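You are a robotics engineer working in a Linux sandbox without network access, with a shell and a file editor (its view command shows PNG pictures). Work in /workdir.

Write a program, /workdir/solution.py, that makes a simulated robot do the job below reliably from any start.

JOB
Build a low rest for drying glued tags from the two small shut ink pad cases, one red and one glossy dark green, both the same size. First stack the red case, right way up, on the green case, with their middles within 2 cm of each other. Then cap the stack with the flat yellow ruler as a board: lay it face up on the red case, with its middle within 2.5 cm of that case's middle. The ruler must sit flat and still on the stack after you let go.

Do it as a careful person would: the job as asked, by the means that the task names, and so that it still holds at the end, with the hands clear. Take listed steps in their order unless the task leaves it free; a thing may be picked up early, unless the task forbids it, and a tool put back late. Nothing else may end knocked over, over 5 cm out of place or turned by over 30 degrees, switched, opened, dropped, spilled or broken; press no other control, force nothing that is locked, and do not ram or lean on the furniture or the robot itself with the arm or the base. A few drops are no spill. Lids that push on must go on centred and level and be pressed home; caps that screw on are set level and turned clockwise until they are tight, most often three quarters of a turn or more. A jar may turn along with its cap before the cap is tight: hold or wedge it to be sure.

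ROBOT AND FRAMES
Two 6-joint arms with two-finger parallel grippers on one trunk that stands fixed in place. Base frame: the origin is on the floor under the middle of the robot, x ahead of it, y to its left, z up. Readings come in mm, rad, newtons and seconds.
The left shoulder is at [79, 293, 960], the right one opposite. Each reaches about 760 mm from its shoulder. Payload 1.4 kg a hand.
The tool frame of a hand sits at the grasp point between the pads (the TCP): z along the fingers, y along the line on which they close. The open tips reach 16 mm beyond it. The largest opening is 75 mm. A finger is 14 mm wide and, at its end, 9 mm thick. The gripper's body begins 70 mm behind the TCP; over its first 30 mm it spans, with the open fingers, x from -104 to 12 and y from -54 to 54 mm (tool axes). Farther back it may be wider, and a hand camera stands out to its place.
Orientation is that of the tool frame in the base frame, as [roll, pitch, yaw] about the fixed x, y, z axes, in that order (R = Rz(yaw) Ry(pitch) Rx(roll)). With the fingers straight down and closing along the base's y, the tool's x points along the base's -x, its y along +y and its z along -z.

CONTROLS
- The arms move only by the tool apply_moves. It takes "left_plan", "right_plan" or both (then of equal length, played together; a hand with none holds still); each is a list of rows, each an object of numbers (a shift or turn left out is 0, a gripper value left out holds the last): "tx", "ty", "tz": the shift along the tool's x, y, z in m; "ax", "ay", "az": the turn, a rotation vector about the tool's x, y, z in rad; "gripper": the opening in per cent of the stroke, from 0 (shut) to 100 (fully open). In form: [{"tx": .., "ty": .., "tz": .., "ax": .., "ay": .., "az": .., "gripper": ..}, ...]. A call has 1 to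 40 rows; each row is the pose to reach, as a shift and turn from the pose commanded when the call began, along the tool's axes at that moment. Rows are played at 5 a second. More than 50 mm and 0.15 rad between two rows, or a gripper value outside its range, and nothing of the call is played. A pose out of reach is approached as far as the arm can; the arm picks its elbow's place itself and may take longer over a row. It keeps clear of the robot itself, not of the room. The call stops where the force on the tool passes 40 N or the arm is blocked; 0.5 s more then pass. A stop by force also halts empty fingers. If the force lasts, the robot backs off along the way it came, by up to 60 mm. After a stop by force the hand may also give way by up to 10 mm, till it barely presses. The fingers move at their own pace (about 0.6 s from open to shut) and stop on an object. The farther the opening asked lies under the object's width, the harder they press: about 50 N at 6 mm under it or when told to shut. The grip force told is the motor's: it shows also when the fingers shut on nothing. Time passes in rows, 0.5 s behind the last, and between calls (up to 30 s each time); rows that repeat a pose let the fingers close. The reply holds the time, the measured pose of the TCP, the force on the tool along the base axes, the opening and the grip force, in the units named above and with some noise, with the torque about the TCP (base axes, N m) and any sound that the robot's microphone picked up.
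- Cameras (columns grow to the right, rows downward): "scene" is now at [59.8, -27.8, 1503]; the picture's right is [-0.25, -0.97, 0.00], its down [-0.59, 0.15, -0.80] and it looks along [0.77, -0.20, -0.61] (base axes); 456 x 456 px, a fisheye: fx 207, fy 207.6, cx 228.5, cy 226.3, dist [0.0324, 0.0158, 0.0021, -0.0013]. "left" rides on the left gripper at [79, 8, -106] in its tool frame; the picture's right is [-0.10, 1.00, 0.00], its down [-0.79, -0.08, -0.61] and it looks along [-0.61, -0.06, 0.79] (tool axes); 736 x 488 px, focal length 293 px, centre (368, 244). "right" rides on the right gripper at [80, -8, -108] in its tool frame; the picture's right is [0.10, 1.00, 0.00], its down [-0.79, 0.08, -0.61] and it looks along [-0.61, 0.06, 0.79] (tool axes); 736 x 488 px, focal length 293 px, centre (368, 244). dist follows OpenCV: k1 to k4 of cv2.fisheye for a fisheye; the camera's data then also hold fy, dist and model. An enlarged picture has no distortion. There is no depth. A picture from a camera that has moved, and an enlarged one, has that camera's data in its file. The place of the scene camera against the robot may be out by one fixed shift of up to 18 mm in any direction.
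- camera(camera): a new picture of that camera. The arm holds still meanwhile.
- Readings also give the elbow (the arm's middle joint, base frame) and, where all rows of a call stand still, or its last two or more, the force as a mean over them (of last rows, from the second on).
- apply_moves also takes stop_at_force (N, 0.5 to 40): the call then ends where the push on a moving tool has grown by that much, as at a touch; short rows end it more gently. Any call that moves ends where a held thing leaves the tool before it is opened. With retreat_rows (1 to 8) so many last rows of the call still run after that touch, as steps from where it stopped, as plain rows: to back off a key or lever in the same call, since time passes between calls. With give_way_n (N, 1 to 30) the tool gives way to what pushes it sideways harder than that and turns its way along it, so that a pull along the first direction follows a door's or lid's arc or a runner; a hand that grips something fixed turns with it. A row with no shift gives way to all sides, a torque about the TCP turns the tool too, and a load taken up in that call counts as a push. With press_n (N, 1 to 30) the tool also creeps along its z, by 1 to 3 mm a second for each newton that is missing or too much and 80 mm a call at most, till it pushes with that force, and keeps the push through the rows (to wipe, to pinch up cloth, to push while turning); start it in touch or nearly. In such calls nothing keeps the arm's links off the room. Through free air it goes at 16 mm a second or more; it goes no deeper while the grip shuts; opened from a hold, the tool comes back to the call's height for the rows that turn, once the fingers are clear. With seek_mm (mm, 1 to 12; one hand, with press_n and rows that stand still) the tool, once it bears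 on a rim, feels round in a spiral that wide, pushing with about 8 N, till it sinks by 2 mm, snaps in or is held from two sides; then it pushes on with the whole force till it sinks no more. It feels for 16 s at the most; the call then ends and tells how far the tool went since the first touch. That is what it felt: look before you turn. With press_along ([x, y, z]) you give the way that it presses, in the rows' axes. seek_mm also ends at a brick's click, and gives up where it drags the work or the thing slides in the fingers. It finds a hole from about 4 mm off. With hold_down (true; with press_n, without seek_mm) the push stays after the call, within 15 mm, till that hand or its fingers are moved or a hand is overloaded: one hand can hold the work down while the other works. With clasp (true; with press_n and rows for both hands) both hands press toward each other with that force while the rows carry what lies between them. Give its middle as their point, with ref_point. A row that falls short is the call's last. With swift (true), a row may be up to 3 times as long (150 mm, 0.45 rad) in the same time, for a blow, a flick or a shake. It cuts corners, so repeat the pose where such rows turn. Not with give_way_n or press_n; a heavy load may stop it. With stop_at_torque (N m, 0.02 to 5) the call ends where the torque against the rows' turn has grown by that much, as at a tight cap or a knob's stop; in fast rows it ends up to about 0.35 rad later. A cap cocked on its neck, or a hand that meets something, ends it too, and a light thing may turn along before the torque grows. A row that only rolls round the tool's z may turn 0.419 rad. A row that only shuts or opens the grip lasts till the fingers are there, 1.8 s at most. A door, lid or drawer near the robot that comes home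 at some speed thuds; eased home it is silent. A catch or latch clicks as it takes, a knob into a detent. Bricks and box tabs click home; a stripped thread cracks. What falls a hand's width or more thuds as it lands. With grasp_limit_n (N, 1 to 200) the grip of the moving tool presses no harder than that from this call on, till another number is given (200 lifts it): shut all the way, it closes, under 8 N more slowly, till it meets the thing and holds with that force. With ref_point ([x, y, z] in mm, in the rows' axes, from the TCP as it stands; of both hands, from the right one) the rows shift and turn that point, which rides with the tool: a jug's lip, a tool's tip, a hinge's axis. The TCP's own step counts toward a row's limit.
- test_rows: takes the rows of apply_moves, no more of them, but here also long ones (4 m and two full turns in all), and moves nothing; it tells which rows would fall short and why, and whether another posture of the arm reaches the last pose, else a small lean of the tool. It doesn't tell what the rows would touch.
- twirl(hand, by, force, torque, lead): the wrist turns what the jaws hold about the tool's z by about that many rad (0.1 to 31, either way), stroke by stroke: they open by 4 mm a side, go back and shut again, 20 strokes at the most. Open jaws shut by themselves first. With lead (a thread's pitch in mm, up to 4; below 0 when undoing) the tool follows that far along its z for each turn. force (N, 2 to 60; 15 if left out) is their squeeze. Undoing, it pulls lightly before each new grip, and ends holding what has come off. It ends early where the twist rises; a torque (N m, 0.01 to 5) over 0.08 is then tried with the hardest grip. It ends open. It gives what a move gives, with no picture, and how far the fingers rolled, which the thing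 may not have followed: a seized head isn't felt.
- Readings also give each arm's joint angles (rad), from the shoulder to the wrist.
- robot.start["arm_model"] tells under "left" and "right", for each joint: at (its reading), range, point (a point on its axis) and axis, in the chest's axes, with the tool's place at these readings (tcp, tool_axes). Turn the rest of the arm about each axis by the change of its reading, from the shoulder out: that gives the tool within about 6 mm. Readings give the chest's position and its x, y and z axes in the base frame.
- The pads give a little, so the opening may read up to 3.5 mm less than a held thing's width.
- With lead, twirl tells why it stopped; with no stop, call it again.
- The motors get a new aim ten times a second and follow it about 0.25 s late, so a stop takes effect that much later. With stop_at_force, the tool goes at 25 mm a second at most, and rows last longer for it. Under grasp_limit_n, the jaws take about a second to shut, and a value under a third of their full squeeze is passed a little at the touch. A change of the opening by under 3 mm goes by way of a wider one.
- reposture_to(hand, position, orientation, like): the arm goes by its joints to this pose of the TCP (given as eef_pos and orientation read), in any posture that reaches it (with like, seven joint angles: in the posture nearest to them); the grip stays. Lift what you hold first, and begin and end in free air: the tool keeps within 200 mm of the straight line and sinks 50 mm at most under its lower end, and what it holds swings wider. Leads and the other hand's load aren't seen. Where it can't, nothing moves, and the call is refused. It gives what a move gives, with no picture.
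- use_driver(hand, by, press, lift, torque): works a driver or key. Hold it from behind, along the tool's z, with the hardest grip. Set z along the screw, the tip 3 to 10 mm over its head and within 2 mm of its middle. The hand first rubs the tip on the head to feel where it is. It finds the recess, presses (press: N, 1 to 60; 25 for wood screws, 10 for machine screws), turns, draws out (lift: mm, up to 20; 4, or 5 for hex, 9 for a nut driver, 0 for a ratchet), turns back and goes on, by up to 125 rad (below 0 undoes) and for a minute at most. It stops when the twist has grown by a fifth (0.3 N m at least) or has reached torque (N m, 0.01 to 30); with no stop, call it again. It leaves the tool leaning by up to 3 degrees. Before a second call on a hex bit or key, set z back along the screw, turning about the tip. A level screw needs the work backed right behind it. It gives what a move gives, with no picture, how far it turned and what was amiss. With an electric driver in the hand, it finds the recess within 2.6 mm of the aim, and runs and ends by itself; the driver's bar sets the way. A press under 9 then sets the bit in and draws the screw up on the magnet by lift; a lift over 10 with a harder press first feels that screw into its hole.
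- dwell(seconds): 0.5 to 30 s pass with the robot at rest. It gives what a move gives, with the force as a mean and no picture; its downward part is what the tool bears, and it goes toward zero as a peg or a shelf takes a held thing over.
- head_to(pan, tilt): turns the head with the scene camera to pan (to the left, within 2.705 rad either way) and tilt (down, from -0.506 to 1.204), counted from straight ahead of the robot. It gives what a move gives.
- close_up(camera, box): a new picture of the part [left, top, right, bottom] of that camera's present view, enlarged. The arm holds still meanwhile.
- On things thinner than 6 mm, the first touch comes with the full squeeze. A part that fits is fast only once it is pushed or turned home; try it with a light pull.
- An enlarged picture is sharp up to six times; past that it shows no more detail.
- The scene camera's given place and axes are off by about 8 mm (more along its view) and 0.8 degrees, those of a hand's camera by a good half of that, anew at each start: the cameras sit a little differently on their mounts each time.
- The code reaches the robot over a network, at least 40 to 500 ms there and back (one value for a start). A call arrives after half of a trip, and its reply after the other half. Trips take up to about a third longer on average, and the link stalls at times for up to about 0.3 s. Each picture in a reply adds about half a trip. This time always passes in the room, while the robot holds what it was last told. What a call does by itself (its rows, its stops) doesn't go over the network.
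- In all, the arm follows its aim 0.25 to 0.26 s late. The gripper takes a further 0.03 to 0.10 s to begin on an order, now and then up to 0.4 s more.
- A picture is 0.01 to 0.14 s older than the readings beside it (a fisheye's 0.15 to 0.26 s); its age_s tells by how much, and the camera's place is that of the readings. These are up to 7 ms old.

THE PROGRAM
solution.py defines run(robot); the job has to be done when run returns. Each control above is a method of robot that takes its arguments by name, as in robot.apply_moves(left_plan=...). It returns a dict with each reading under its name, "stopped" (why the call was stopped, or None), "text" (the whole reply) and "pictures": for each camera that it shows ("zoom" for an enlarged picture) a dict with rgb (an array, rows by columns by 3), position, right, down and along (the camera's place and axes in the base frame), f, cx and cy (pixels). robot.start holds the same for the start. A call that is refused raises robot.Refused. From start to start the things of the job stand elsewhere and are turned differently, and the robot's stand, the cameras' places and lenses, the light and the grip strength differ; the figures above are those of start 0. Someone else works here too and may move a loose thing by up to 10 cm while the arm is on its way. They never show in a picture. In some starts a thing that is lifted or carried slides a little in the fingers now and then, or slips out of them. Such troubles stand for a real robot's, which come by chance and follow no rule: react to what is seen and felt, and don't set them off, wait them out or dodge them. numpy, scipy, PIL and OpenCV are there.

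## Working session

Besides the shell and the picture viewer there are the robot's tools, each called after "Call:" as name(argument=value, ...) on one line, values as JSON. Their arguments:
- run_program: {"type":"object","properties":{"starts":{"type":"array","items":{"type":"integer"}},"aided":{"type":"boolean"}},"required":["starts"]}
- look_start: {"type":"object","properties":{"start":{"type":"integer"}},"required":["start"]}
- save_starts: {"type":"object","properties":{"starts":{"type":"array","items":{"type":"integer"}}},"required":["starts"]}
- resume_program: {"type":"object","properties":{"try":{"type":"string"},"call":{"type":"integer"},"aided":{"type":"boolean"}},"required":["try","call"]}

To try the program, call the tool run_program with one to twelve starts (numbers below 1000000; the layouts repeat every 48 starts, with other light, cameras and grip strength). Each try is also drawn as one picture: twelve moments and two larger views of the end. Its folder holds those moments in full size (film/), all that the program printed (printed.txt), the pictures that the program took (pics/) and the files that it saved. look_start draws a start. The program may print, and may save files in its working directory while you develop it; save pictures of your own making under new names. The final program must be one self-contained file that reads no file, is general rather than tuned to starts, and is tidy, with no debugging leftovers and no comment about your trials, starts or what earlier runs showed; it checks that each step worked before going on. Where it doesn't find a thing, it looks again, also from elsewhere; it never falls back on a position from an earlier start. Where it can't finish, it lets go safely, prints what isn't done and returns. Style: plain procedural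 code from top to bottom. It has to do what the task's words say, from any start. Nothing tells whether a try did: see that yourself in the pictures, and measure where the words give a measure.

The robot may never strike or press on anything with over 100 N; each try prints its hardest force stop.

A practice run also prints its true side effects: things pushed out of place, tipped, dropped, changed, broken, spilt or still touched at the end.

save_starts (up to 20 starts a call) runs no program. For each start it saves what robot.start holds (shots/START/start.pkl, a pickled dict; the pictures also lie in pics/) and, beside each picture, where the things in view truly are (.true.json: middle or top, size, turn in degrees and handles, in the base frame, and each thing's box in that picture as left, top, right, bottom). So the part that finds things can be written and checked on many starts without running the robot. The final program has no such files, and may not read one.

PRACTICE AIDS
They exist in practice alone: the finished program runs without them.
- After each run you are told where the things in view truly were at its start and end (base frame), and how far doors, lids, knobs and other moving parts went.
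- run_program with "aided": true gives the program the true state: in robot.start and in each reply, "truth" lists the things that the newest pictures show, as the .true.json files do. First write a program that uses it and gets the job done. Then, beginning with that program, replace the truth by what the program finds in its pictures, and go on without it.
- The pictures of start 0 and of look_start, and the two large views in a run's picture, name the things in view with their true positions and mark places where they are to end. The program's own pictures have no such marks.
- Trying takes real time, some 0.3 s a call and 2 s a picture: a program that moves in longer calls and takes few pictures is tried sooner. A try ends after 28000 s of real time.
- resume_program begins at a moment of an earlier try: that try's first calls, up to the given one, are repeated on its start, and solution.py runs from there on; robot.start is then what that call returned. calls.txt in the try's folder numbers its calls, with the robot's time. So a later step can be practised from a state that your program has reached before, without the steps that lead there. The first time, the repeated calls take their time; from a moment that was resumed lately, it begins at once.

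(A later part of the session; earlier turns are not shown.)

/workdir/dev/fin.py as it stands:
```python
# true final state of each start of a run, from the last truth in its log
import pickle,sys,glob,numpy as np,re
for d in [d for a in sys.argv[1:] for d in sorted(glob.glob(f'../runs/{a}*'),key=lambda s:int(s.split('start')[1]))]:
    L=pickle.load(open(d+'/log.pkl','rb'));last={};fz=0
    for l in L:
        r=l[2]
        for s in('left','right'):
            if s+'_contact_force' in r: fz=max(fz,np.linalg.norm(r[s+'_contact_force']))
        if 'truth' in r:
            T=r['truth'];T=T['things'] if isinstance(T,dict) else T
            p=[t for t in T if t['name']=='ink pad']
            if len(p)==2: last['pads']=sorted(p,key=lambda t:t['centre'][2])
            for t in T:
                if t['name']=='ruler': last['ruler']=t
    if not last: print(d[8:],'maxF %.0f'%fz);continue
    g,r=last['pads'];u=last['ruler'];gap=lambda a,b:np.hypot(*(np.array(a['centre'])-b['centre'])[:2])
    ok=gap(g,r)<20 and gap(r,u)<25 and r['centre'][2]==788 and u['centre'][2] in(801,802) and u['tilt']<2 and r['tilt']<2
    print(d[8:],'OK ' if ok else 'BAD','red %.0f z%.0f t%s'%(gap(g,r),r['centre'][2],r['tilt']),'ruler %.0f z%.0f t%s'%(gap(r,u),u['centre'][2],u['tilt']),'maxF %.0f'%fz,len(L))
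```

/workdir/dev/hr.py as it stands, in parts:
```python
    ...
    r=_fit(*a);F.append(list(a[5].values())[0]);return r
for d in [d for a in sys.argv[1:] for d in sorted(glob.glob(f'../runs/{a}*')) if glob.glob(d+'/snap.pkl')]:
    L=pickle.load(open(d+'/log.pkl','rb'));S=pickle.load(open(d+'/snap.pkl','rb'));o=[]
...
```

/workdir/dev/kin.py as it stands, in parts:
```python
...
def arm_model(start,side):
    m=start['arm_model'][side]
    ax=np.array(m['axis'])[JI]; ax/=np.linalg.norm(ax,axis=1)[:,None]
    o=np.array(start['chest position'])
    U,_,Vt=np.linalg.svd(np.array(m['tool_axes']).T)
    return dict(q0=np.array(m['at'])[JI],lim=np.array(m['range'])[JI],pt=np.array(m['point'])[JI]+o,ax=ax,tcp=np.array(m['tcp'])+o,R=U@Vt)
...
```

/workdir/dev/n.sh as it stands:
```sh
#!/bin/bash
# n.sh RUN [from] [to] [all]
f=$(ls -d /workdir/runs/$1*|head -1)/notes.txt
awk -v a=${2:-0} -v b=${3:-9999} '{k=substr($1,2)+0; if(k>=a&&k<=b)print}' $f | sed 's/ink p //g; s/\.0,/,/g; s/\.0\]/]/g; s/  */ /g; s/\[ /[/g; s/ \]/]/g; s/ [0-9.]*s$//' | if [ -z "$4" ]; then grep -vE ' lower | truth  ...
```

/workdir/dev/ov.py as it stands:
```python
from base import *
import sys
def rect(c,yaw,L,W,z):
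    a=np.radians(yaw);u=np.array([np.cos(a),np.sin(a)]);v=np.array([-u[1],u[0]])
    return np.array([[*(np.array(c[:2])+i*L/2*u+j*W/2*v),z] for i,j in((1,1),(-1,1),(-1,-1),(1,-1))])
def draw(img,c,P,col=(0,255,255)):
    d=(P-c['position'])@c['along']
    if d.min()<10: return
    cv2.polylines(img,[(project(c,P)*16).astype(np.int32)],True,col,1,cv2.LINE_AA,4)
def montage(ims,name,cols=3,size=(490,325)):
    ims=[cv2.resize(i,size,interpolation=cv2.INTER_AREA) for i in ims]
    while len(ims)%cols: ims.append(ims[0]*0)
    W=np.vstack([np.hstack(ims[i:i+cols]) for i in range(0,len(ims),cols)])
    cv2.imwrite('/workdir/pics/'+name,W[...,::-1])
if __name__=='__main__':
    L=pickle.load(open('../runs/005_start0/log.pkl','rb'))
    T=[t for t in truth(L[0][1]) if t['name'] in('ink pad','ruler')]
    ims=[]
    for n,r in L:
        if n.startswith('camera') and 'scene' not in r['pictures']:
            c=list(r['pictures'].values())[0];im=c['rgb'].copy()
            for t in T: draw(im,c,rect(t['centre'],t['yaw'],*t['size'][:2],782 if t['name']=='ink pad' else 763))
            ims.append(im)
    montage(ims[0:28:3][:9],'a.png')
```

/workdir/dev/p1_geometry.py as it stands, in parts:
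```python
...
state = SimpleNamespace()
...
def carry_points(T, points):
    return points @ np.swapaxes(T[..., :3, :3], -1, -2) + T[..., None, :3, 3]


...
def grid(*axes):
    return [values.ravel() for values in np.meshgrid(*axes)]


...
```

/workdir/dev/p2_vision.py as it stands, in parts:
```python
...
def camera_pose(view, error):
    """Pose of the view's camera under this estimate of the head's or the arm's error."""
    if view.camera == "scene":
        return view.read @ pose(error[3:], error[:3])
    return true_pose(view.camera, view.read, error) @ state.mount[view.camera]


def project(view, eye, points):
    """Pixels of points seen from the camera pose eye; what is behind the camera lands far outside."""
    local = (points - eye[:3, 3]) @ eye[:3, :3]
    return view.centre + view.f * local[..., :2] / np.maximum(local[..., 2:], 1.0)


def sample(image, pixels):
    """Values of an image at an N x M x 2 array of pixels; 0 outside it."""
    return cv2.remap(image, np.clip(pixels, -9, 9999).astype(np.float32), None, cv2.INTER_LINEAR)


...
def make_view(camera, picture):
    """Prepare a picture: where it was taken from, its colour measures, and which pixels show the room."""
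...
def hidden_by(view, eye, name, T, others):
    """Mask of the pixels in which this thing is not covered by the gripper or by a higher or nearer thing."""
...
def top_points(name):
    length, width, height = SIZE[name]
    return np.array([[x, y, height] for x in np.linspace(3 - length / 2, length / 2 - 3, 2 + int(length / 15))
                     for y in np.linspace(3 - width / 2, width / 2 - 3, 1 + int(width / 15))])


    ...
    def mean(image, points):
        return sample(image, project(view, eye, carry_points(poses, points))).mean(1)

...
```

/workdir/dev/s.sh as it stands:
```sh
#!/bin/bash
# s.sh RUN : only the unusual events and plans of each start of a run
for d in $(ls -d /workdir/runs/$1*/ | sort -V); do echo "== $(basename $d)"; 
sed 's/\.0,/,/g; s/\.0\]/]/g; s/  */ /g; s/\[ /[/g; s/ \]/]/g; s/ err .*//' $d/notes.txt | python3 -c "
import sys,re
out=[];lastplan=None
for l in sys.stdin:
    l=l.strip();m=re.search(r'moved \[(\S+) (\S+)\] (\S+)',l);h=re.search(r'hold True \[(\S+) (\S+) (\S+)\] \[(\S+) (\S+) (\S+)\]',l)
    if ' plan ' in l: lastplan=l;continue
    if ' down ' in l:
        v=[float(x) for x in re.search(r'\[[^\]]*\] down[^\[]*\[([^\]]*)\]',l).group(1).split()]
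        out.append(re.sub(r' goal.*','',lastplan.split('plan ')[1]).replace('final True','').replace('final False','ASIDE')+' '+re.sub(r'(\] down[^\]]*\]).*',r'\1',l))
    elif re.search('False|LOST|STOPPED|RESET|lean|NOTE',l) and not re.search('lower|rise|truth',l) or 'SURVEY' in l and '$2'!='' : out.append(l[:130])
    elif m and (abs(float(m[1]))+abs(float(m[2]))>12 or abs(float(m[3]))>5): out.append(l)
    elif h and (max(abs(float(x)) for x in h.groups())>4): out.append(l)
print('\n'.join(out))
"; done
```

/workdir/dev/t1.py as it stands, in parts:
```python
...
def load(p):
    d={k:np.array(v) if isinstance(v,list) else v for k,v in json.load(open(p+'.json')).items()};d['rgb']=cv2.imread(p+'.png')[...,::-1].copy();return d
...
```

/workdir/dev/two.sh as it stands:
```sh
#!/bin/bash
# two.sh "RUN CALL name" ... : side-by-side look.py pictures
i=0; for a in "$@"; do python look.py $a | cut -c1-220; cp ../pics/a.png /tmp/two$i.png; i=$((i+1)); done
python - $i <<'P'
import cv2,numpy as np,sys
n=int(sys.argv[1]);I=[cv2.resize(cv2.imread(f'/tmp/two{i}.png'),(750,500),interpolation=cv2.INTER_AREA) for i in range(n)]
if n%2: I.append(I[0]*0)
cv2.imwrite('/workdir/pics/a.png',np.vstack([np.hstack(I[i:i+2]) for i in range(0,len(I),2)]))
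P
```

```bash
cd /workdir/dev; python fin.py 018; ./s.sh 018 | cut -c1-120; ./n.sh 018_start10 50 125 all | grep -vE ' lower | rise ' | cut -c1-150 | tail -32
```

```text
018_start4 OK  red 4 z788 t0 ruler 1 z801 t0 maxF 15 141
018_start7 OK  red 2 z788 t0 ruler 2 z801 t0 maxF 16 186
018_start9 OK  red 3 z788 t0 ruler 6 z801 t0 maxF 16 120
018_start10 BAD red 10 z788 t0 ruler 266 z1 t0 maxF 11 143
018_start11 OK  red 4 z788 t0 ruler 3 z801 t0 maxF 10 121
018_start12 OK  red 4 z788 t0 ruler 3 z801 t0 maxF 11 140
018_start13 OK  red 4 z788 t0 ruler 3 z801 t0 maxF 15 124
018_start14 OK  red 3 z788 t0 ruler 4 z801 t0 maxF 14 118
== 018_start4
right cost 1.8 tilt 50 back 13  [24] down False True [-0.4 1.1 -0.3]
[30] LOST 45.40
right cost 1.8 tilt 50 back 13  [53] down False True [1.4 -0.7 0.4]
right cost 0.6 tilt 49 back 12  [73] down True [-0.3 -0.5 -0.]
left cost 1.3 tilt 47 back 36  [105] down True True [-0.2 -0.6 -0.6]
left cost 0.1 tilt 47 back 35  [125] down False [0.9 0.4 -0.6]
== 018_start7
[12] look right red True [498. 31.4 760.] 163 moved [-98.6 -10.1] -4.2
right cost 0.6 tilt 40 back 4  [25] down False True [-1.4 -0.1 0.3]
[31] STOPPED stopped in row 4 (right hand): the held thing left the tool; the commanded pose is now the measured one
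[31] AIM RESET 45.66
[31] LOST 0.00
[54] look right red False
right cost 0.6 tilt 40 back 4  [54] down False False [0.6 0.5 -1.]
[71] look right red False
right cost 0.6 tilt 40 back 4  [71] down False False [-1. -0.2 0.1]
[88] look right red False
right cost 0.6 tilt 40 back 4  [88] down False False [0.4 0.4 1.1]
right cost 0.6 tilt 40 back 4  [104] down False True [-2.5 0.7 -0.2]
[113] hold True [1.3 -0.4 -3.5] [-1.3 -4.2 -0.1] red sunk 3.4
right cost 0.0 tilt 44 back 3  [123] down True [-1.3 -0.7 -3.]
left cost 0.6 tilt 40 back 12  [154] down True True [0.8 0.7 -0.7]
left cost 0.1 tilt 41 back 12  [170] down False [-0. 0.1 -0.6]
== 018_start9
[14] look right red False
[20] look right red True [561.3 -38.3 760.] 47 moved [36.8 -90.5] 1.5
right cost 0.8 tilt 44 back 4  [34] down False True [1. 1.5 1.1]
right cost 0.2 tilt 43 back 6  [55] down True [-2.3 -1.3 -1.1]
left cost 2.6 tilt 50 back 60  [87] down True True [-1.5 1.2 -1.3]
left cost 1.0 tilt 50 back 58  [105] down False [-0.8 0.7 -0.7]
== 018_start10
right cost 0.5 tilt 40 back 0  [24] down False True [0.7 0.6 0.8]
right cost 0.0 tilt 40 back 1  [45] down True [-2. -0.3 -3.8]
[62] look right ruler False
[64] look right ruler True [477.9 132.4 760.] -168 moved [-139.5 -4.1] 0.1
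right cost 0.5 tilt 40 back 12  [80] down True True [-1.2 -0. -0.5]
[91] look right red False
right cost 0.0 tilt 41 back 11  [100] down False [0.9 -0.2 -0.9]
[109] look right ruler False
[114] look scene ruler False
[116] look scene ruler False
[120] look scene ruler False
[121] look scene ruler False
[125] look scene ruler False
[126] look scene ruler False
[127] look scene ruler False
[128] look scene ruler False
[130] look right ruler False
[132] look right ruler False
[134] look right ruler False
[137] look left ruler False
[139] look left ruler False
[141] look left ruler False
== 018_start11
[14] look right red False
[20] look right red True [498.8 -25.3 760.] 88 moved [6. -75.5] 0.6
right cost 0.5 tilt 40 back 0  [33] down False True [0.2 -0.1 0.6]
right cost 0.0 tilt 40 back 1  [54] down True [-2.8 -1.1 -0.4]
right cost 0.4 tilt 35 back 12  [86] down True True [-0.4 0.5 -0.2]
right cost 0.1 tilt 35 back 13  [106] down False [0.3 0.3 -1.]
== 018_start12
right cost 0.7 tilt 40 back 4  [23] down False True [0.5 -0.1 1.8]
right cost 0.0 tilt 43 back 4  [44] down True [-2.9 -0.6 -0.6]
right cost 0.6 tilt 40 back 12  [74] down True True [-1. -1.4 -0.3]
[80] STOPPED stopped in row 6 (right hand): the held thing left the tool; the commanded pose is now the measured one
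[80] AIM RESET 87.41
[80] LOST 0.10
right cost 0.6 tilt 40 back 12  [106] down True True [-0.6 1.1 -0.4]
[117] look right red False
right cost 0.1 tilt 42 back 12  [125] down False [-0.6 -0.2 -1.2]
== 018_start13
[6] look scene ruler False
[9] look scene ruler False
[13] look scene ruler False
[14] look scene ruler False
[18] look scene ruler False
[19] look scene ruler False
right cost 1.0 tilt 40 back 4  [39] down False True [-1. 0.3 2.]
right cost 0.2 tilt 40 back 3  [59] down True [-2.2 0. -0.7]
right cost 0.5 tilt 40 back 12  [89] down True True [-0.9 -0.9 -0.6]
[100] look right red False
right cost 0.0 tilt 42 back 11  [109] down False [-2.2 -0.1 -1.]
== 018_start14
right cost 1.7 tilt 50 back 9  [24] down False True [-7.4 -4.5 -0.6]
[26] hold True [6.1 -0.3 0.2] [0. 1.1 -0.] red sunk -0.3
right cost 0.2 tilt 52 back 8  [44] down True [-2.4 -0.9 -0.2]
left cost 3.1 tilt 50 back 60  [76] down True True [-0.6 -0.8 -1.6]
[85] hold True [1.4 -0. -7.6] [-0.8 -7.6 0.] ruler sunk 0.3
left cost 0.1 tilt 59 back 60  [102] down True [-1. 1.2 -2.3]
[66] face right 0.0921516 0.52
[66] look right ruler True [477.9 132.3 760.] -168 moved [0. 0.1] 0.1 err [0.7 2.6 0.5 -1.4] [5.6 -8. -5.1]
[66] plan right cost 0.5 tilt 40 back 12 final True goal [677. -182.8 800.] -169
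[68] truth [680, -174, 788] 11.0 0 | [671, -173, 768] 46.0 0 | ruler [346, 110, 761] 11.0 0
[68] look right ruler True [477.9 132.6 760.] -168 moved [-0. -0.3] -0.0 err [0.7 2.6 0.6 -1.5] [5.9 -8.1 -5.9]
[80] truth [680, -174, 788] 11.0 0 | [671, -173, 768] 46.0 0 | ruler [346, 110, 761] 11.0 0
[80] look right ruler True [477.8 133.1 760.] -168 moved [0. -0.5] 0.0 err [0.7 2.6 0.6 -1.5] [5.9 -8.3 -6.3]
[80] down True True [-1.2 -0. -0.5] [1.2 0.2 -0.4]
[81] width 32.60
[82] truth [680, -174, 788] 11.0 0 | [671, -173, 768] 46.0 0 | ruler [347, 110, 762] 12.0 0
[82] hold True [-0.1 0.1 -0.8] [0. -0.9 -0.] ruler sunk 0.6
[87] truth [680, -174, 788] 11.0 0 | [671, -173, 768] 46.0 0 | ruler [348, 113, 829] 11.0 1
[87] hold True [-0.1 -0.3 -0.3] [-0. -0.3 0.1] ruler sunk 0.2
[87] plan right cost 0.0 tilt 41 back 11 final True goal [677. -182.8 800.] -169
[89] truth [680, -174, 788] 11.0 0 | [671, -173, 768] 46.0 0 | ruler [507, -135, 843] 10.0 1
[89] hold True [0. 0. 0.5] [-0. 0.4 -0.] ruler sunk -0.2
[89] look right red True [676.8 -182.5 780.] 11 moved [-0.1 0.3] 0.1 err [0.6 2.5 0.8 -1.3] [7.6 -8.1 -2.5]
[89] plan right cost 0.0 tilt 41 back 11 final True goal [676.8 -182.5 800.] -169
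[91] truth [680, -174, 788] 11.0 0 | [671, -173, 768] 46.0 0 | ruler [540, -202, 827] 11.0 1
[91] hold True [-0.1 0.3 0.7] [0. 0.3 -0.1] ruler sunk -0.9
[91] look right red False err [0.6 2.5 0.8 -1.3] [7.6 -8.1 -2.5]
[100] down False [0.9 -0.2 -0.9]
[102] truth [680, -174, 788] 11.0 0 | [671, -173, 768] 46.0 0 | ruler [538, -204, 802] 11.0 1
[102] hold True [-0. 0. -0.1] [0. 0.1 -0.1] ruler sunk -0.7
[109] truth [680, -177, 788] 12.0 0 | [671, -173, 768] 46.0 0 | ruler [418, -221, 1] 91.0 0
[109] look right ruler False err [0.6 2.5 0.8 -1.3] [7.6 -8.1 -2.5]
[114] look scene ruler False err [0.2 0.4 -0.5] [-4.1 7. -11.]
[115] look scene red True [676.9 -183.6 780.] 12 moved [-0.1 -1.1] 0.4 err [0.2 0.5 -0.4] [-4.4 7.9 -11.]
[116] look scene ruler False err [0.2 0.5 -0.4] [-4.4 7.9 -11.]
[120] look scene ruler False err [0.2 0.5 -0.4] [-4.4 7.9 -11.]
[121] look scene ruler False err [0.2 0.5 -0.4] [-4.4 7.9 -11.]
[125] look scene ruler False err [0.2 0.5 -0.4] [-4.4 7.9 -11.]
```

View /workdir/runs/018_start10/film.png

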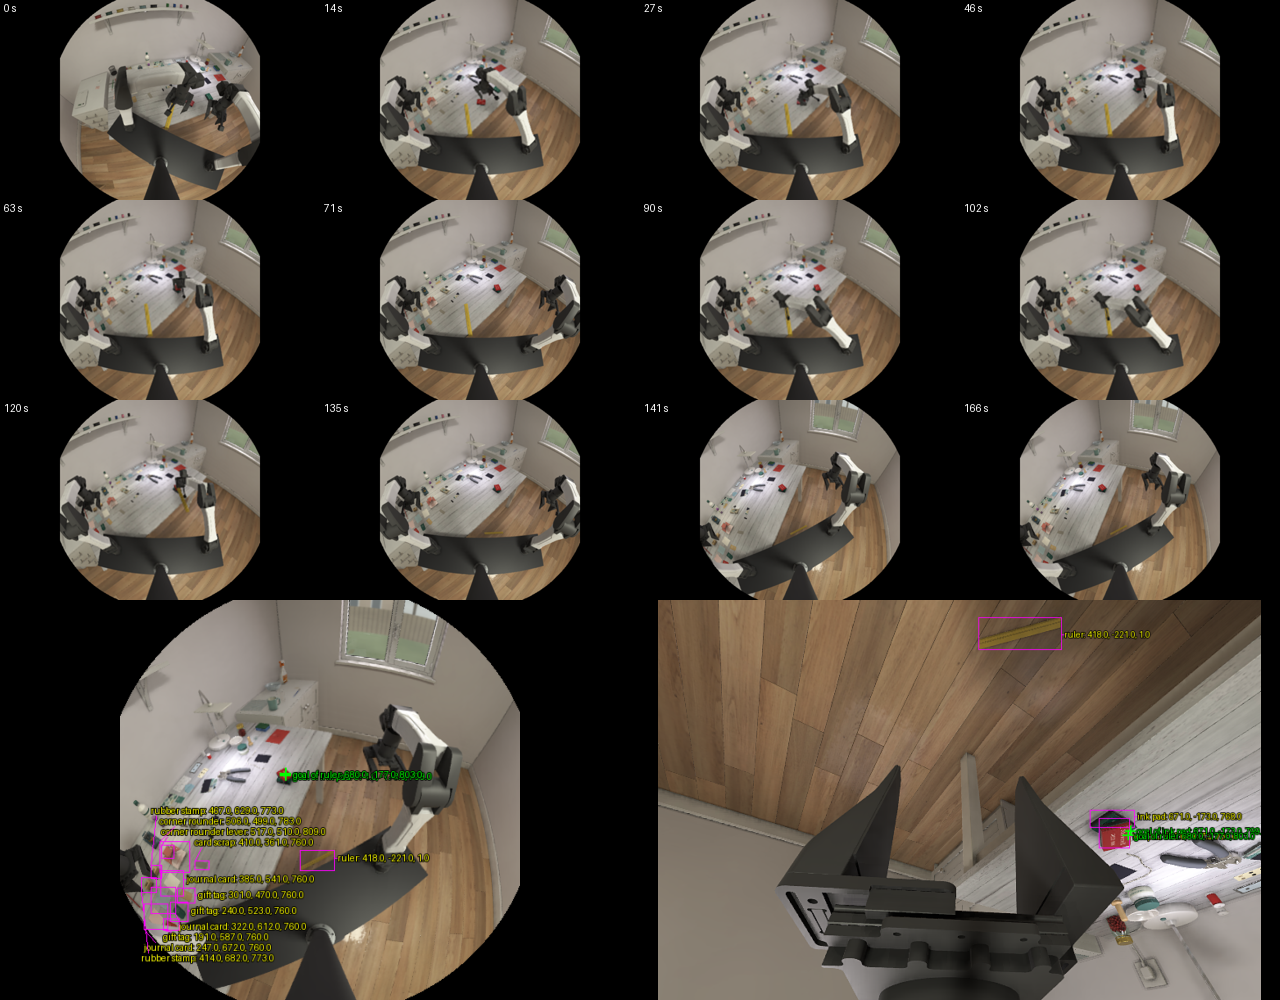

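```bash
cd /workdir/dev; ./n.sh 018_start10 55 68; ./two.sh "018_start10 62 ruler" "018_start10 64 ruler" "018_start10 58 ruler" "018_start10 66 ruler"; cat look.py
```

```text
[59] face scene 0.22886127 1.00
[59] look scene ruler True [342. 100.7 760.] -169 moved [-1.8 -1.] 0.3
[60] look scene red True [678. -181.6 780.] 11 moved [4.4 -3.2] 0.2
[60] SURVEY [] gaps [8.6, 438.8]
[60] plan right cost 0.5 tilt 40 back 12 final True goal [678. -181.6 800.] -169
[62] look right ruler False
[64] face right 0.008239192 0.53
[64] look right ruler True [477.9 132.4 760.] -168 moved [-139.5 -4.1] 0.1
[64] plan right cost 0.5 tilt 40 back 12 final True goal [679.4 -181.9 800.] -169
[66] face right 0.0921516 0.52
[66] look right ruler True [477.9 132.3 760.] -168 moved [0. 0.1] 0.1
[66] plan right cost 0.5 tilt 40 back 12 final True goal [677. -182.8 800.] -169
[68] look right ruler True [477.9 132.6 760.] -168 moved [-0. -0.3] -0.0
fit [ 0.5  2.9  0.7 -1.2] [ 5.9 -7.  -2.5]
   ruler [342.  100.7 760. ] -168.5 0 3 like -0.08 merit 0.00 0 rim:no rim:no rim:no
fit [ 0.5  2.9  0.7 -1.2] [ 5.9 -7.  -2.5]
   ruler [342.  100.7 760. ] -168.5 0 3 like -0.08 merit 0.00 0 rim:no rim:no rim:no
fit [ 0.5  2.9  0.6 -1.2] [ 5.8 -7.1 -2.7]
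   ruler [505.9 100.9 760. ] -89.3 1 2 like 0.19 merit 0.00 0 rim:- rim:no rim:- rim[ 0.3 -0.1]
locate False
fit [ 0.5  3.   0.4 -1.2] [ 5.7 -8.1 -3.3]
   ruler [342.5 101.9 760. ] -168.3 3 4 like 0.27 merit 0.00 [0.15000000596046448, 0.1899999976158142] rim:no rim[ 0.2 -0.2] rim[ 0.3 -0.4] rim[ 0.2 -0.2]
fit [ 0.4  3.1  0.5 -1.4] [ 5.4 -6.8 -3. ]
   ruler [479.5 131.2 760. ] -168.2 3 3 like 0.44 merit 0.90 [0.49000000953674316, 0.800000011920929] rim[ 1.7 -1.6] rim[ 0.2 -0.3] rim[ 0.1 -0.2]
fit [ 0.6  2.7  0.6 -1. ] [ 4.3 -8.  -4.1]
   ruler [477.2 132.9 760. ] -168.3 3 3 like 0.44 merit 0.90 [0.49000000953674316, 0.800000011920929] rim[ 1.8 -1.7] rim[ 0.2 -0.3] rim[ 0.1 -0.2]
   green [ 670.9 -181.9  760. ] 46.9 2 2 like 0.19 merit 0.00 [0.05999999865889549, 0.5400000214576721] top:- dar[-0.1  0.3] col:- dar[0. 0.] top:- dar:- dar:-
   red [ 678.4 -180.9  780. ] 11.2 2 3 like 0.63 merit 0.74 [0.5099999904632568, 0.8100000023841858] top[0.5 2.4] dar[0.4 3.7] col[1.  0.7] dar[ 0.3 -1.5] top[ 0.6 -0.6] dar:- dar:-
fit [ 0.6  2.7  0.7 -1. ] [ 4.6 -8.4 -4.4]
   ruler [477.9 132.4 760. ] -168.4 3 3 like 0.44 merit 0.90 [0.49000000953674316, 0.800000011920929] rim[ 1.8 -1.7] rim[ 0.2 -0.4] rim[ 0.1 -0.2]
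   red [ 679.4 -181.9  780. ] 11.1 2 3 like 0.63 merit 0.74 [0.5099999904632568, 0.8100000023841858] top[0.3 2.3] dar[0.4 3.8] col[1.  0.8] dar[ 0.3 -1.4] top[ 0.6 -0.7] dar:- dar:-
locate True
fit [ 0.7  2.7  0.6 -1. ] [ 4.4 -8.  -5.7]
   ruler [478.1 131.5 760. ] -168.7 2 3 like 0.25 merit 0.76 [0.7799999713897705, 0.8500000238418579] rim:no rim[-0.1 -0.2] rim[-0.  -0.2]
fit [ 0.7  2.7  0.6 -1. ] [ 4.4 -8.  -5.7]
   ruler [478.1 131.5 760. ] -168.7 2 3 like 0.25 merit 0.76 [0.7799999713897705, 0.8500000238418579] rim:no rim[-0.1 -0.2] rim[-0.  -0.2]
fit [ 0.7  2.7  0.6 -1. ] [ 4.4 -8.  -5.7]
   ruler [478.1 131.5 760. ] -168.7 2 3 like 0.25 merit 0.76 [0.7799999713897705, 0.8500000238418579] rim:no rim[-0.1 -0.2] rim[-0.  -0.2]
fit [ 0.7  2.6  0.5 -1.4] [ 5.6 -8.  -5.1]
   ruler [477.9 132.3 760. ] -168.3 2 3 like 0.26 merit 0.76 [0.7900000214576721, 0.8600000143051147] rim:no rim[-0.1 -0.4] rim[-0.2 -0.4]
   green [ 670.  -181.8  760. ] 46.1 3 4 like 0.36 merit 0.75 [0.1599999964237213, 0.7400000095367432] top:- dar[-0.1 -0.1] col[1.4 1.9] dar[0.1 0.4] top:- dar[ 0.6 -0.3] dar:-
   red [ 677.  -182.8  780. ] 11.2 4 4 like 0.64 merit 0.91 [0.47999998927116394, 0.8299999833106995] top[-1.7  2.2] dar[0.4 1.8] col[-0.4 -0.1] dar[ 0.8 -3.1] top[ 0.2 -0.9] dar[ 0.4 -0.5] dar[2.7 1. ]
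locate True
# re-run one look from its snapshot: python look.py RUN CALL [name] [zoom box l t r b]
import pickle,sys,glob
exec(open('p1_geometry.py').read()+open('p2_vision.py').read())
from ov import montage
def note(*a): pass
np.set_printoptions(suppress=True,linewidth=200,precision=1)
def restore(L,s):
    import copy
    vars(state).update(copy.deepcopy(s[5]));pic=list(L[s[0]][2]['pictures'].values())[0]
    return pic,make_view(s[6],pic)
if __name__=='__main__':
    d=glob.glob(f'../runs/{sys.argv[1]}*')[0];L=pickle.load(open(d+'/log.pkl','rb'));S=pickle.load(open(d+'/snap.pkl','rb'))
    s=[s for s in S if s[0]==int(sys.argv[2]) and (len(sys.argv)<4 or s[1]==sys.argv[3])][0]
    pic,v=restore(L,s);ims=[];_fit=fit;_merit=merit
    def fit(view,eye_of,start,error,cov,things,others,radii):
        T0={n:t.T for n,t in things.items()}
        r=_fit(view,eye_of,start,error,cov,things,others,radii);eye=eye_of(r[0]);z=2
        im=pic['rgb'].copy();im[view.clear==0]//=2;im=cv2.resize(im,None,fx=z,fy=z,interpolation=cv2.INTER_CUBIC)
        print('fit',r[0][:-3]/DEG,r[0][-3:]);box=[]
        for n,t in things.items():
            cl=hidden_by(view,eye,n,t.T,{**others,**{k:q.T for k,q in things.items()}});txt=[]
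            for e in outline(n,(np.linalg.inv(t.T)@eye)[:3,3]):
                rec=find_edge(view,eye,n,e,t.T,cl,3)
                m=None if rec is None or rec.pixels is None else misfit(view,eye,t.T,rec)
                col=(90,90,255) if rec is None else (255,0,255) if m is None else (0,255,255) if abs(m).max()<2.2 else (255,128,0)
                txt.append(e[2][:3]+(':-' if rec is None else ':no' if m is None else str(m)))
                P=carry_points(t.T,e[0][0]+np.linspace(0,1,20)[:,None]*(e[0][1]-e[0][0]));P=P[(P-eye[:3,3])@eye[:3,2]>10]
                px=project(view,eye,P)*z+(z-1)/2;box.append(px)
                cv2.polylines(im,[(px*16).astype(np.int32)],False,col,1,cv2.LINE_AA,4)
            print('  ',n,t.T[:3,3],'%.1f'%(heading(t.T)/DEG),t.matched,t.in_sight,'like %.2f merit %.2f'%(likeness(view,eye,n,t.T[None],cl)[0],_merit(view,eye,n,t,others)),np.round(getattr(t,'dbg',0),2).tolist(),' '.join(txt))
        B=np.clip(np.vstack(box),0,np.array(im.shape[1::-1]));lo,hi=B.min(0)-40,B.max(0)+40;c=(lo+hi)/2;h=max((hi-lo)[1],(hi-lo)[0]/1.5)/2
        ims.append(cv2.warpAffine(im,np.array([[1,0,1.5*h-c[0]],[0,1,h-c[1]]]),(int(3*h),int(2*h))))
        return r
    print('held' if s[1]=='held' else 'locate',(check_hold(v) if s[1]=='held' else locate(v,s[1],s[7])))
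    n=len(ims)
    if n: montage(ims[:6],'a.png',*((1,(1050,700)) if n==1 else (2,(750,500)) if n<=4 else (3,(525,350))))Traceback (most recent call last):
  File "/workdir/dev/look.py", line 13, in <module>
    s=[s for s in S if s[0]==int(sys.argv[2]) and (len(sys.argv)<4 or s[1]==sys.argv[3])][0]
      ~~~~~~~~~~~~~~~~~~~~~~~~~~~~~~~~~~~~~~~~~~~~~~~~~~~~~~~~~~~~~~~~~~~~~~~~~~~~~~~~~~~^^^
IndexError: list index out of range
```

View /workdir/pics/a.png

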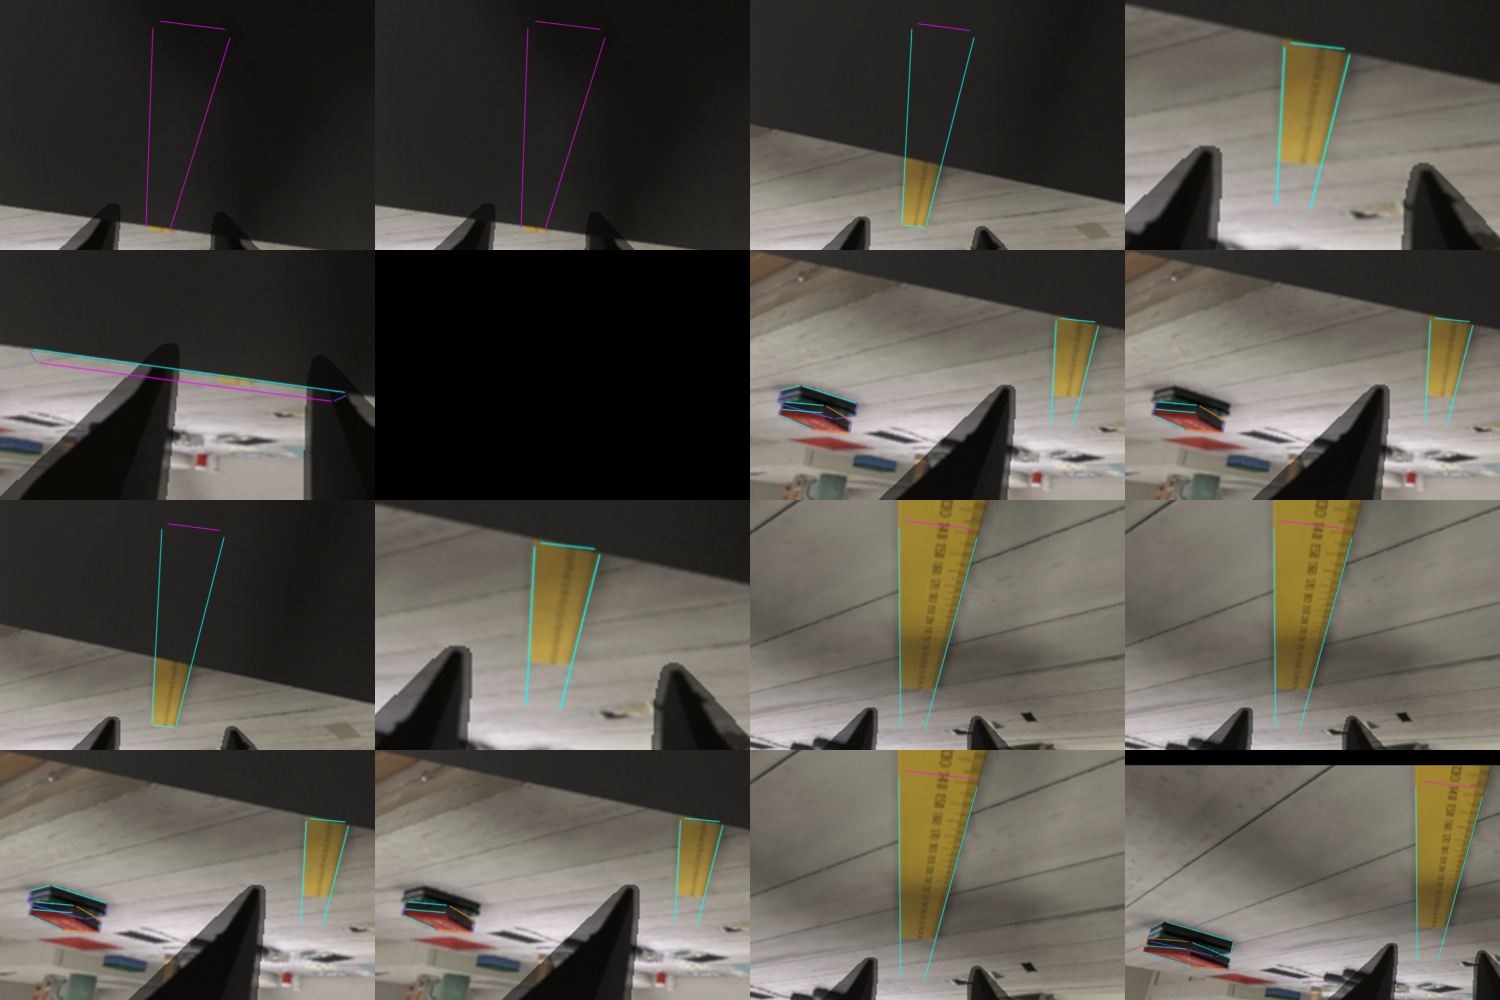

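```bash
cd /workdir/dev; cat > ch.py <<'P'
import pickle,sys,glob,copy
exec(open('p1_geometry.py').read()+open('p2_vision.py').read())
def note(*a): pass
np.set_printoptions(suppress=True,linewidth=200,precision=1)
d='../runs/018_start10';L=pickle.load(open(d+'/log.pkl','rb'));S=pickle.load(open(d+'/snap.pkl','rb'))
ims=[]
for s in S:
    if s[0] in (62,64,66):
        vars(state).update(copy.deepcopy(s[5]));pic=list(L[s[0]][2]['pictures'].values())[0];v=make_view(s[6],pic);eye=camera_pose(v,state.error[s[6]])
        print(s[0],'eye',eye[:3,3],'tcp',L[s[0]][2].get('right_eef_pos'));ims.append(pic['rgb'])
        for c in (60,200,600,700):
            col=v.light[:,c];r=np.argmax(col>-0.6);ray=eye[:3,:3]@np.r_[(np.array([c,r])-v.centre)/v.f,1]
            print('   ',c,r,'slope dx/dz %.3f'%(ray[0]/ray[2]),[ (z,(eye[:3,3]+ray*(z-eye[2,3])/ray[2])[:2].round()) for z in (900,860)])
sc=L[2+1][2]
for k,l in enumerate(L[:8]):
    if l[2].get('pictures') and 'scene' in l[2]['pictures']: p=l[2]['pictures']['scene'];print(k,p['position'])
cv2.imwrite('../pics/a.png',np.hstack(ims[:2]+[cv2.resize(p['rgb'],(488,488))])[:,:,::-1])
P
python ch.py
```

```text
62 eye [ 87.2  37.2 883.3] tcp None
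    60 0 slope dx/dz -1.103 [(900, array([69., 52.])), (860, array([113.,  16.]))]
    200 0 slope dx/dz -0.938 [(900, array([72., 44.])), (860, array([109.,  28.]))]
    600 97 slope dx/dz -0.822 [(900, array([74., 16.])), (860, array([106.,  66.]))]
    700 80 slope dx/dz -0.621 [(900, array([77., 12.])), (860, array([102.,  73.]))]
64 eye [ 47.4  31.8 927.3] tcp None
    60 0 slope dx/dz -1.123 [(900, array([78.,  7.])), (860, array([123., -29.]))]
    200 118 slope dx/dz -1.703 [(900, array([94., 16.])), (860, array([162.,  -8.]))]
    600 203 slope dx/dz -1.673 [(900, array([93., 97.])), (860, array([160., 192.]))]
    700 225 slope dx/dz -1.673 [(900, array([ 93., 130.])), (860, array([160., 274.]))]
66 eye [223.9  73.4 882.4] tcp None
    60 0 slope dx/dz -1.123 [(900, array([204.,  89.])), (860, array([249.,  53.]))]
    200 0 slope dx/dz -0.960 [(900, array([207.,  81.])), (860, array([245.,  64.]))]
    600 0 slope dx/dz -0.546 [(900, array([214.,  58.])), (860, array([236.,  93.]))]
    700 0 slope dx/dz -0.452 [(900, array([216.,  53.])), (860, array([234.,  99.]))]
0 [  27.9   39.7 1467.7]
4 [  43.4   -0.1 1473.3]
```

View /workdir/pics/a.png

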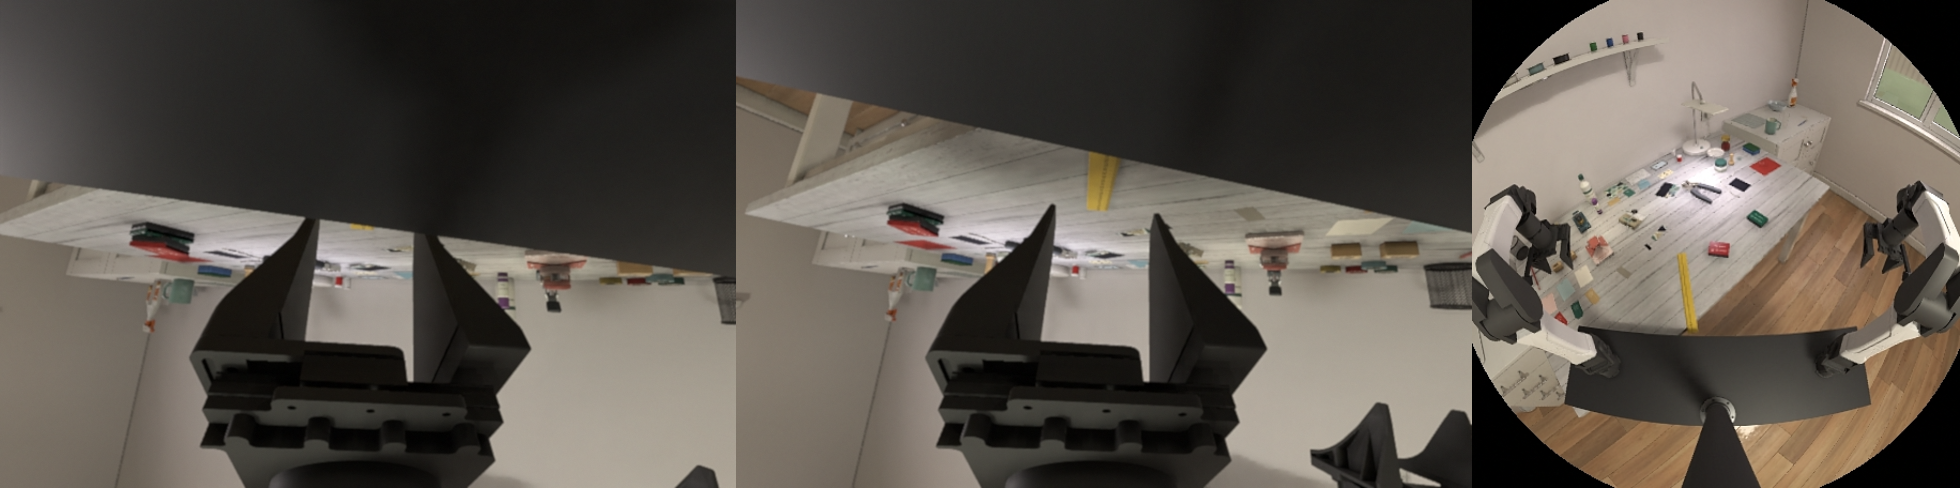

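```bash
cd /workdir/dev; cat > ends.py <<'P'
import pickle,sys,glob,copy
exec(open('p1_geometry.py').read()+open('p2_vision.py').read())
def note(*a): pass
np.set_printoptions(suppress=True,linewidth=200,precision=1)
for d in [d for a in sys.argv[1:] for d in sorted(glob.glob(f'../runs/{a}*')) if glob.glob(d+'/snap.pkl')]:
    L=pickle.load(open(d+'/log.pkl','rb'));S=pickle.load(open(d+'/snap.pkl','rb'));o=[]
    for s in S:
        if s[1]!='ruler' or not s[2]: continue
        vars(state).update(copy.deepcopy(s[5]));pic=list(L[s[0]][2]['pictures'].values())[0]
        v=make_view(s[6],pic);eye=s[3];T=s[4]['ruler'];cl=hidden_by(v,eye,'ruler',T,s[4]);t=''
        for sg in(-1,1):
            x,y=grid(sg*np.linspace(168,186,4),[-8,0,8]);P=project(v,eye,carry_points(T,np.c_[x,y,0*x+3]))[None]
            x,y=grid(sg*np.linspace(126,144,4),[-8,0,8]);Q=project(v,eye,carry_points(T,np.c_[x,y,0*x+3]))[None]
            span=np.linalg.norm(np.subtract(*project(v,eye,carry_points(T,np.array([[sg*156,0,3],[sg*168,0,3]])))))
            out=sample(v.colour['ruler']*cl,P).mean();ins=sample((1-v.face['ruler'])*cl,Q).mean()
            if out>0.15 or ins>0.3: t+=f' out{out:.1f} lack{ins:.1f} px{span:.1f}'
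        P=project(v,eye,carry_points(T,top_points('ruler')))[None];lack=sample((1-v.face['ruler'])*cl,P).mean()
        if t or lack>0.15: o.append(f'{s[0]}{s[6][0]} all{lack:.2f}{t}')
    print(d[8:],L[0][2]['chest position'] if 'chest position' in L[0][2] else '',' | '.join(o))
P
OMP_NUM_THREADS=1 python ends.py 011 015 016 017 018; ./two.sh "018_start7 54 red" "018_start13 6 ruler"
```

```text
011_start1 [-0.1, 0.2, 959.9] 8s all0.16 out0.0 lack0.6 px11.5 | 59l all0.24 | 61l all0.30 | 63l all0.27 | 73l all0.26
015_start2 [-0.2, 0.0, 960.0] 102r all0.20
015_start3 [0.1, -0.0, 960.0] 206l all0.20 out0.0 lack0.3 px7.6 | 208l all0.31 out0.0 lack0.4 px28.1 | 210l all0.29 | 220l all0.29 out0.0 lack0.3 px52.5
015_start5 [-0.1, 0.1, 960.1] 84r all0.16 | 104s all0.17 out0.0 lack0.3 px9.7 | 153r all0.26 | 163r all0.09 out0.2 lack0.0 px31.6 | 165r all0.17
016_start6 [-0.1, -0.1, 960.0] 162l all0.28 | 188l all0.26 | 220s all0.14 out0.0 lack0.4 px12.6
017_start0 [0.0, 0.0, 959.8] 110l all0.32 out0.0 lack0.4 px23.9 | 112l all0.30 out0.0 lack0.4 px62.8 | 122l all0.23 | 160s all0.18
017_start15 [0.1, 0.1, 960.0] 99l all0.32 | 101l all0.26 | 111l all0.26 | 145s all0.24
017_start21 [0.1, -0.1, 960.0] 161r all0.30 | 163r all0.31 out0.0 lack0.3 px2.2 | 173r all0.39 | 186s all0.32 out0.0 lack0.4 px8.8 | 188r all0.19 | 190r all0.21 | 201r all0.22
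017_start30 [-0.0, 0.1, 959.9] 6s all0.21 | 57s all0.18 | 60l all0.29 | 76l all0.19 | 110r all0.22 out0.0 lack0.5 px1.6 | 112r all0.31 out0.0 lack0.6 px1.4 | 122r all0.30 out0.0 lack0.3 px0.4
017_start4 [0.0, -0.2, 960.0] 110l all0.40 | 112l all0.40 | 123l all0.48 | 156s all0.25
017_start8 [-0.0, -0.0, 960.0] 6s all0.15 | 57s all0.15 | 62l all0.22 | 76l all0.22 | 125r all0.19
018_start10 [0.2, -0.1, 960.1] 66r all0.28 | 68r all0.30 | 80r all0.33
018_start11 [-0.2, -0.0, 959.9] 6s all0.13 out0.0 lack0.4 px13.9 | 68s all0.13 out0.0 lack0.4 px14.0
018_start12 [-0.0, -0.1, 959.9] 60r all0.25 | 62r all0.22 out0.0 lack0.4 px2.7 | 74r all0.31 | 92r all0.26 | 94r all0.22 out0.0 lack0.4 px2.7 | 106r all0.32
018_start13 [-0.0, -0.2, 959.9] 73s all0.28 out0.0 lack0.4 px9.6
018_start14 [-0.1, -0.1, 960.2] 63l all0.30 | 65l all0.30 | 76l all0.34 | 116s all0.18 out0.0 lack0.5 px10.8
018_start4 [0.0, -0.2, 960.0] 92l all0.41 | 94l all0.37 | 105l all0.46 | 139s all0.25
018_start7 [0.1, -0.0, 960.1] 6s all0.16 | 41s all0.15 | 137s all0.16 | 139l all0.18 | 141l all0.26 | 143l all0.19 | 154l all0.19
018_start9 [-0.0, 0.1, 959.9] 6s all0.19 | 69s all0.19 | 74l all0.31 out0.0 lack0.5 px26.9 | 76l all0.28 out0.0 lack0.3 px76.7 | 87l all0.26
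fit [-0.2  1.2  0.5 -0.7] [ 15.9 -17.2  -7.7]
   red [497.4  29.5 760. ] 162.7 4 7 like 0.51 merit 0.00 0 col[-1.6  3.8] dar[-2.3 -2. ] top[-0.6 -0.1] top[ 0.6 -4.3] top[-0.2  0.3] dar[-0.2  0.6] dar[1.3 0.4]
fit [-0.2  1.2  0.6 -0.7] [ 15.9 -17.2  -7.7]
   red [497.4  29.5 760. ] 162.7 4 7 like 0.51 merit 0.00 0 col[-1.7  3.8] dar[-2.4 -2.1] top[-0.5 -0.1] top[ 0.6 -4.3] top[-0.3  0.3] dar[-0.2  0.5] dar[1.2 0.4]
locate False
fit [ 0.2  0.1 -0.1] [-0.4 -2.3 -8.6]
   ruler [529.6 -70.5 760. ] -148.7 2 4 like 0.65 merit 0.00 0 rim[-3.4  1.8] rim[ 1.4 -0.1] rim:no rim[ 1.5 -0.4]
locate False
```

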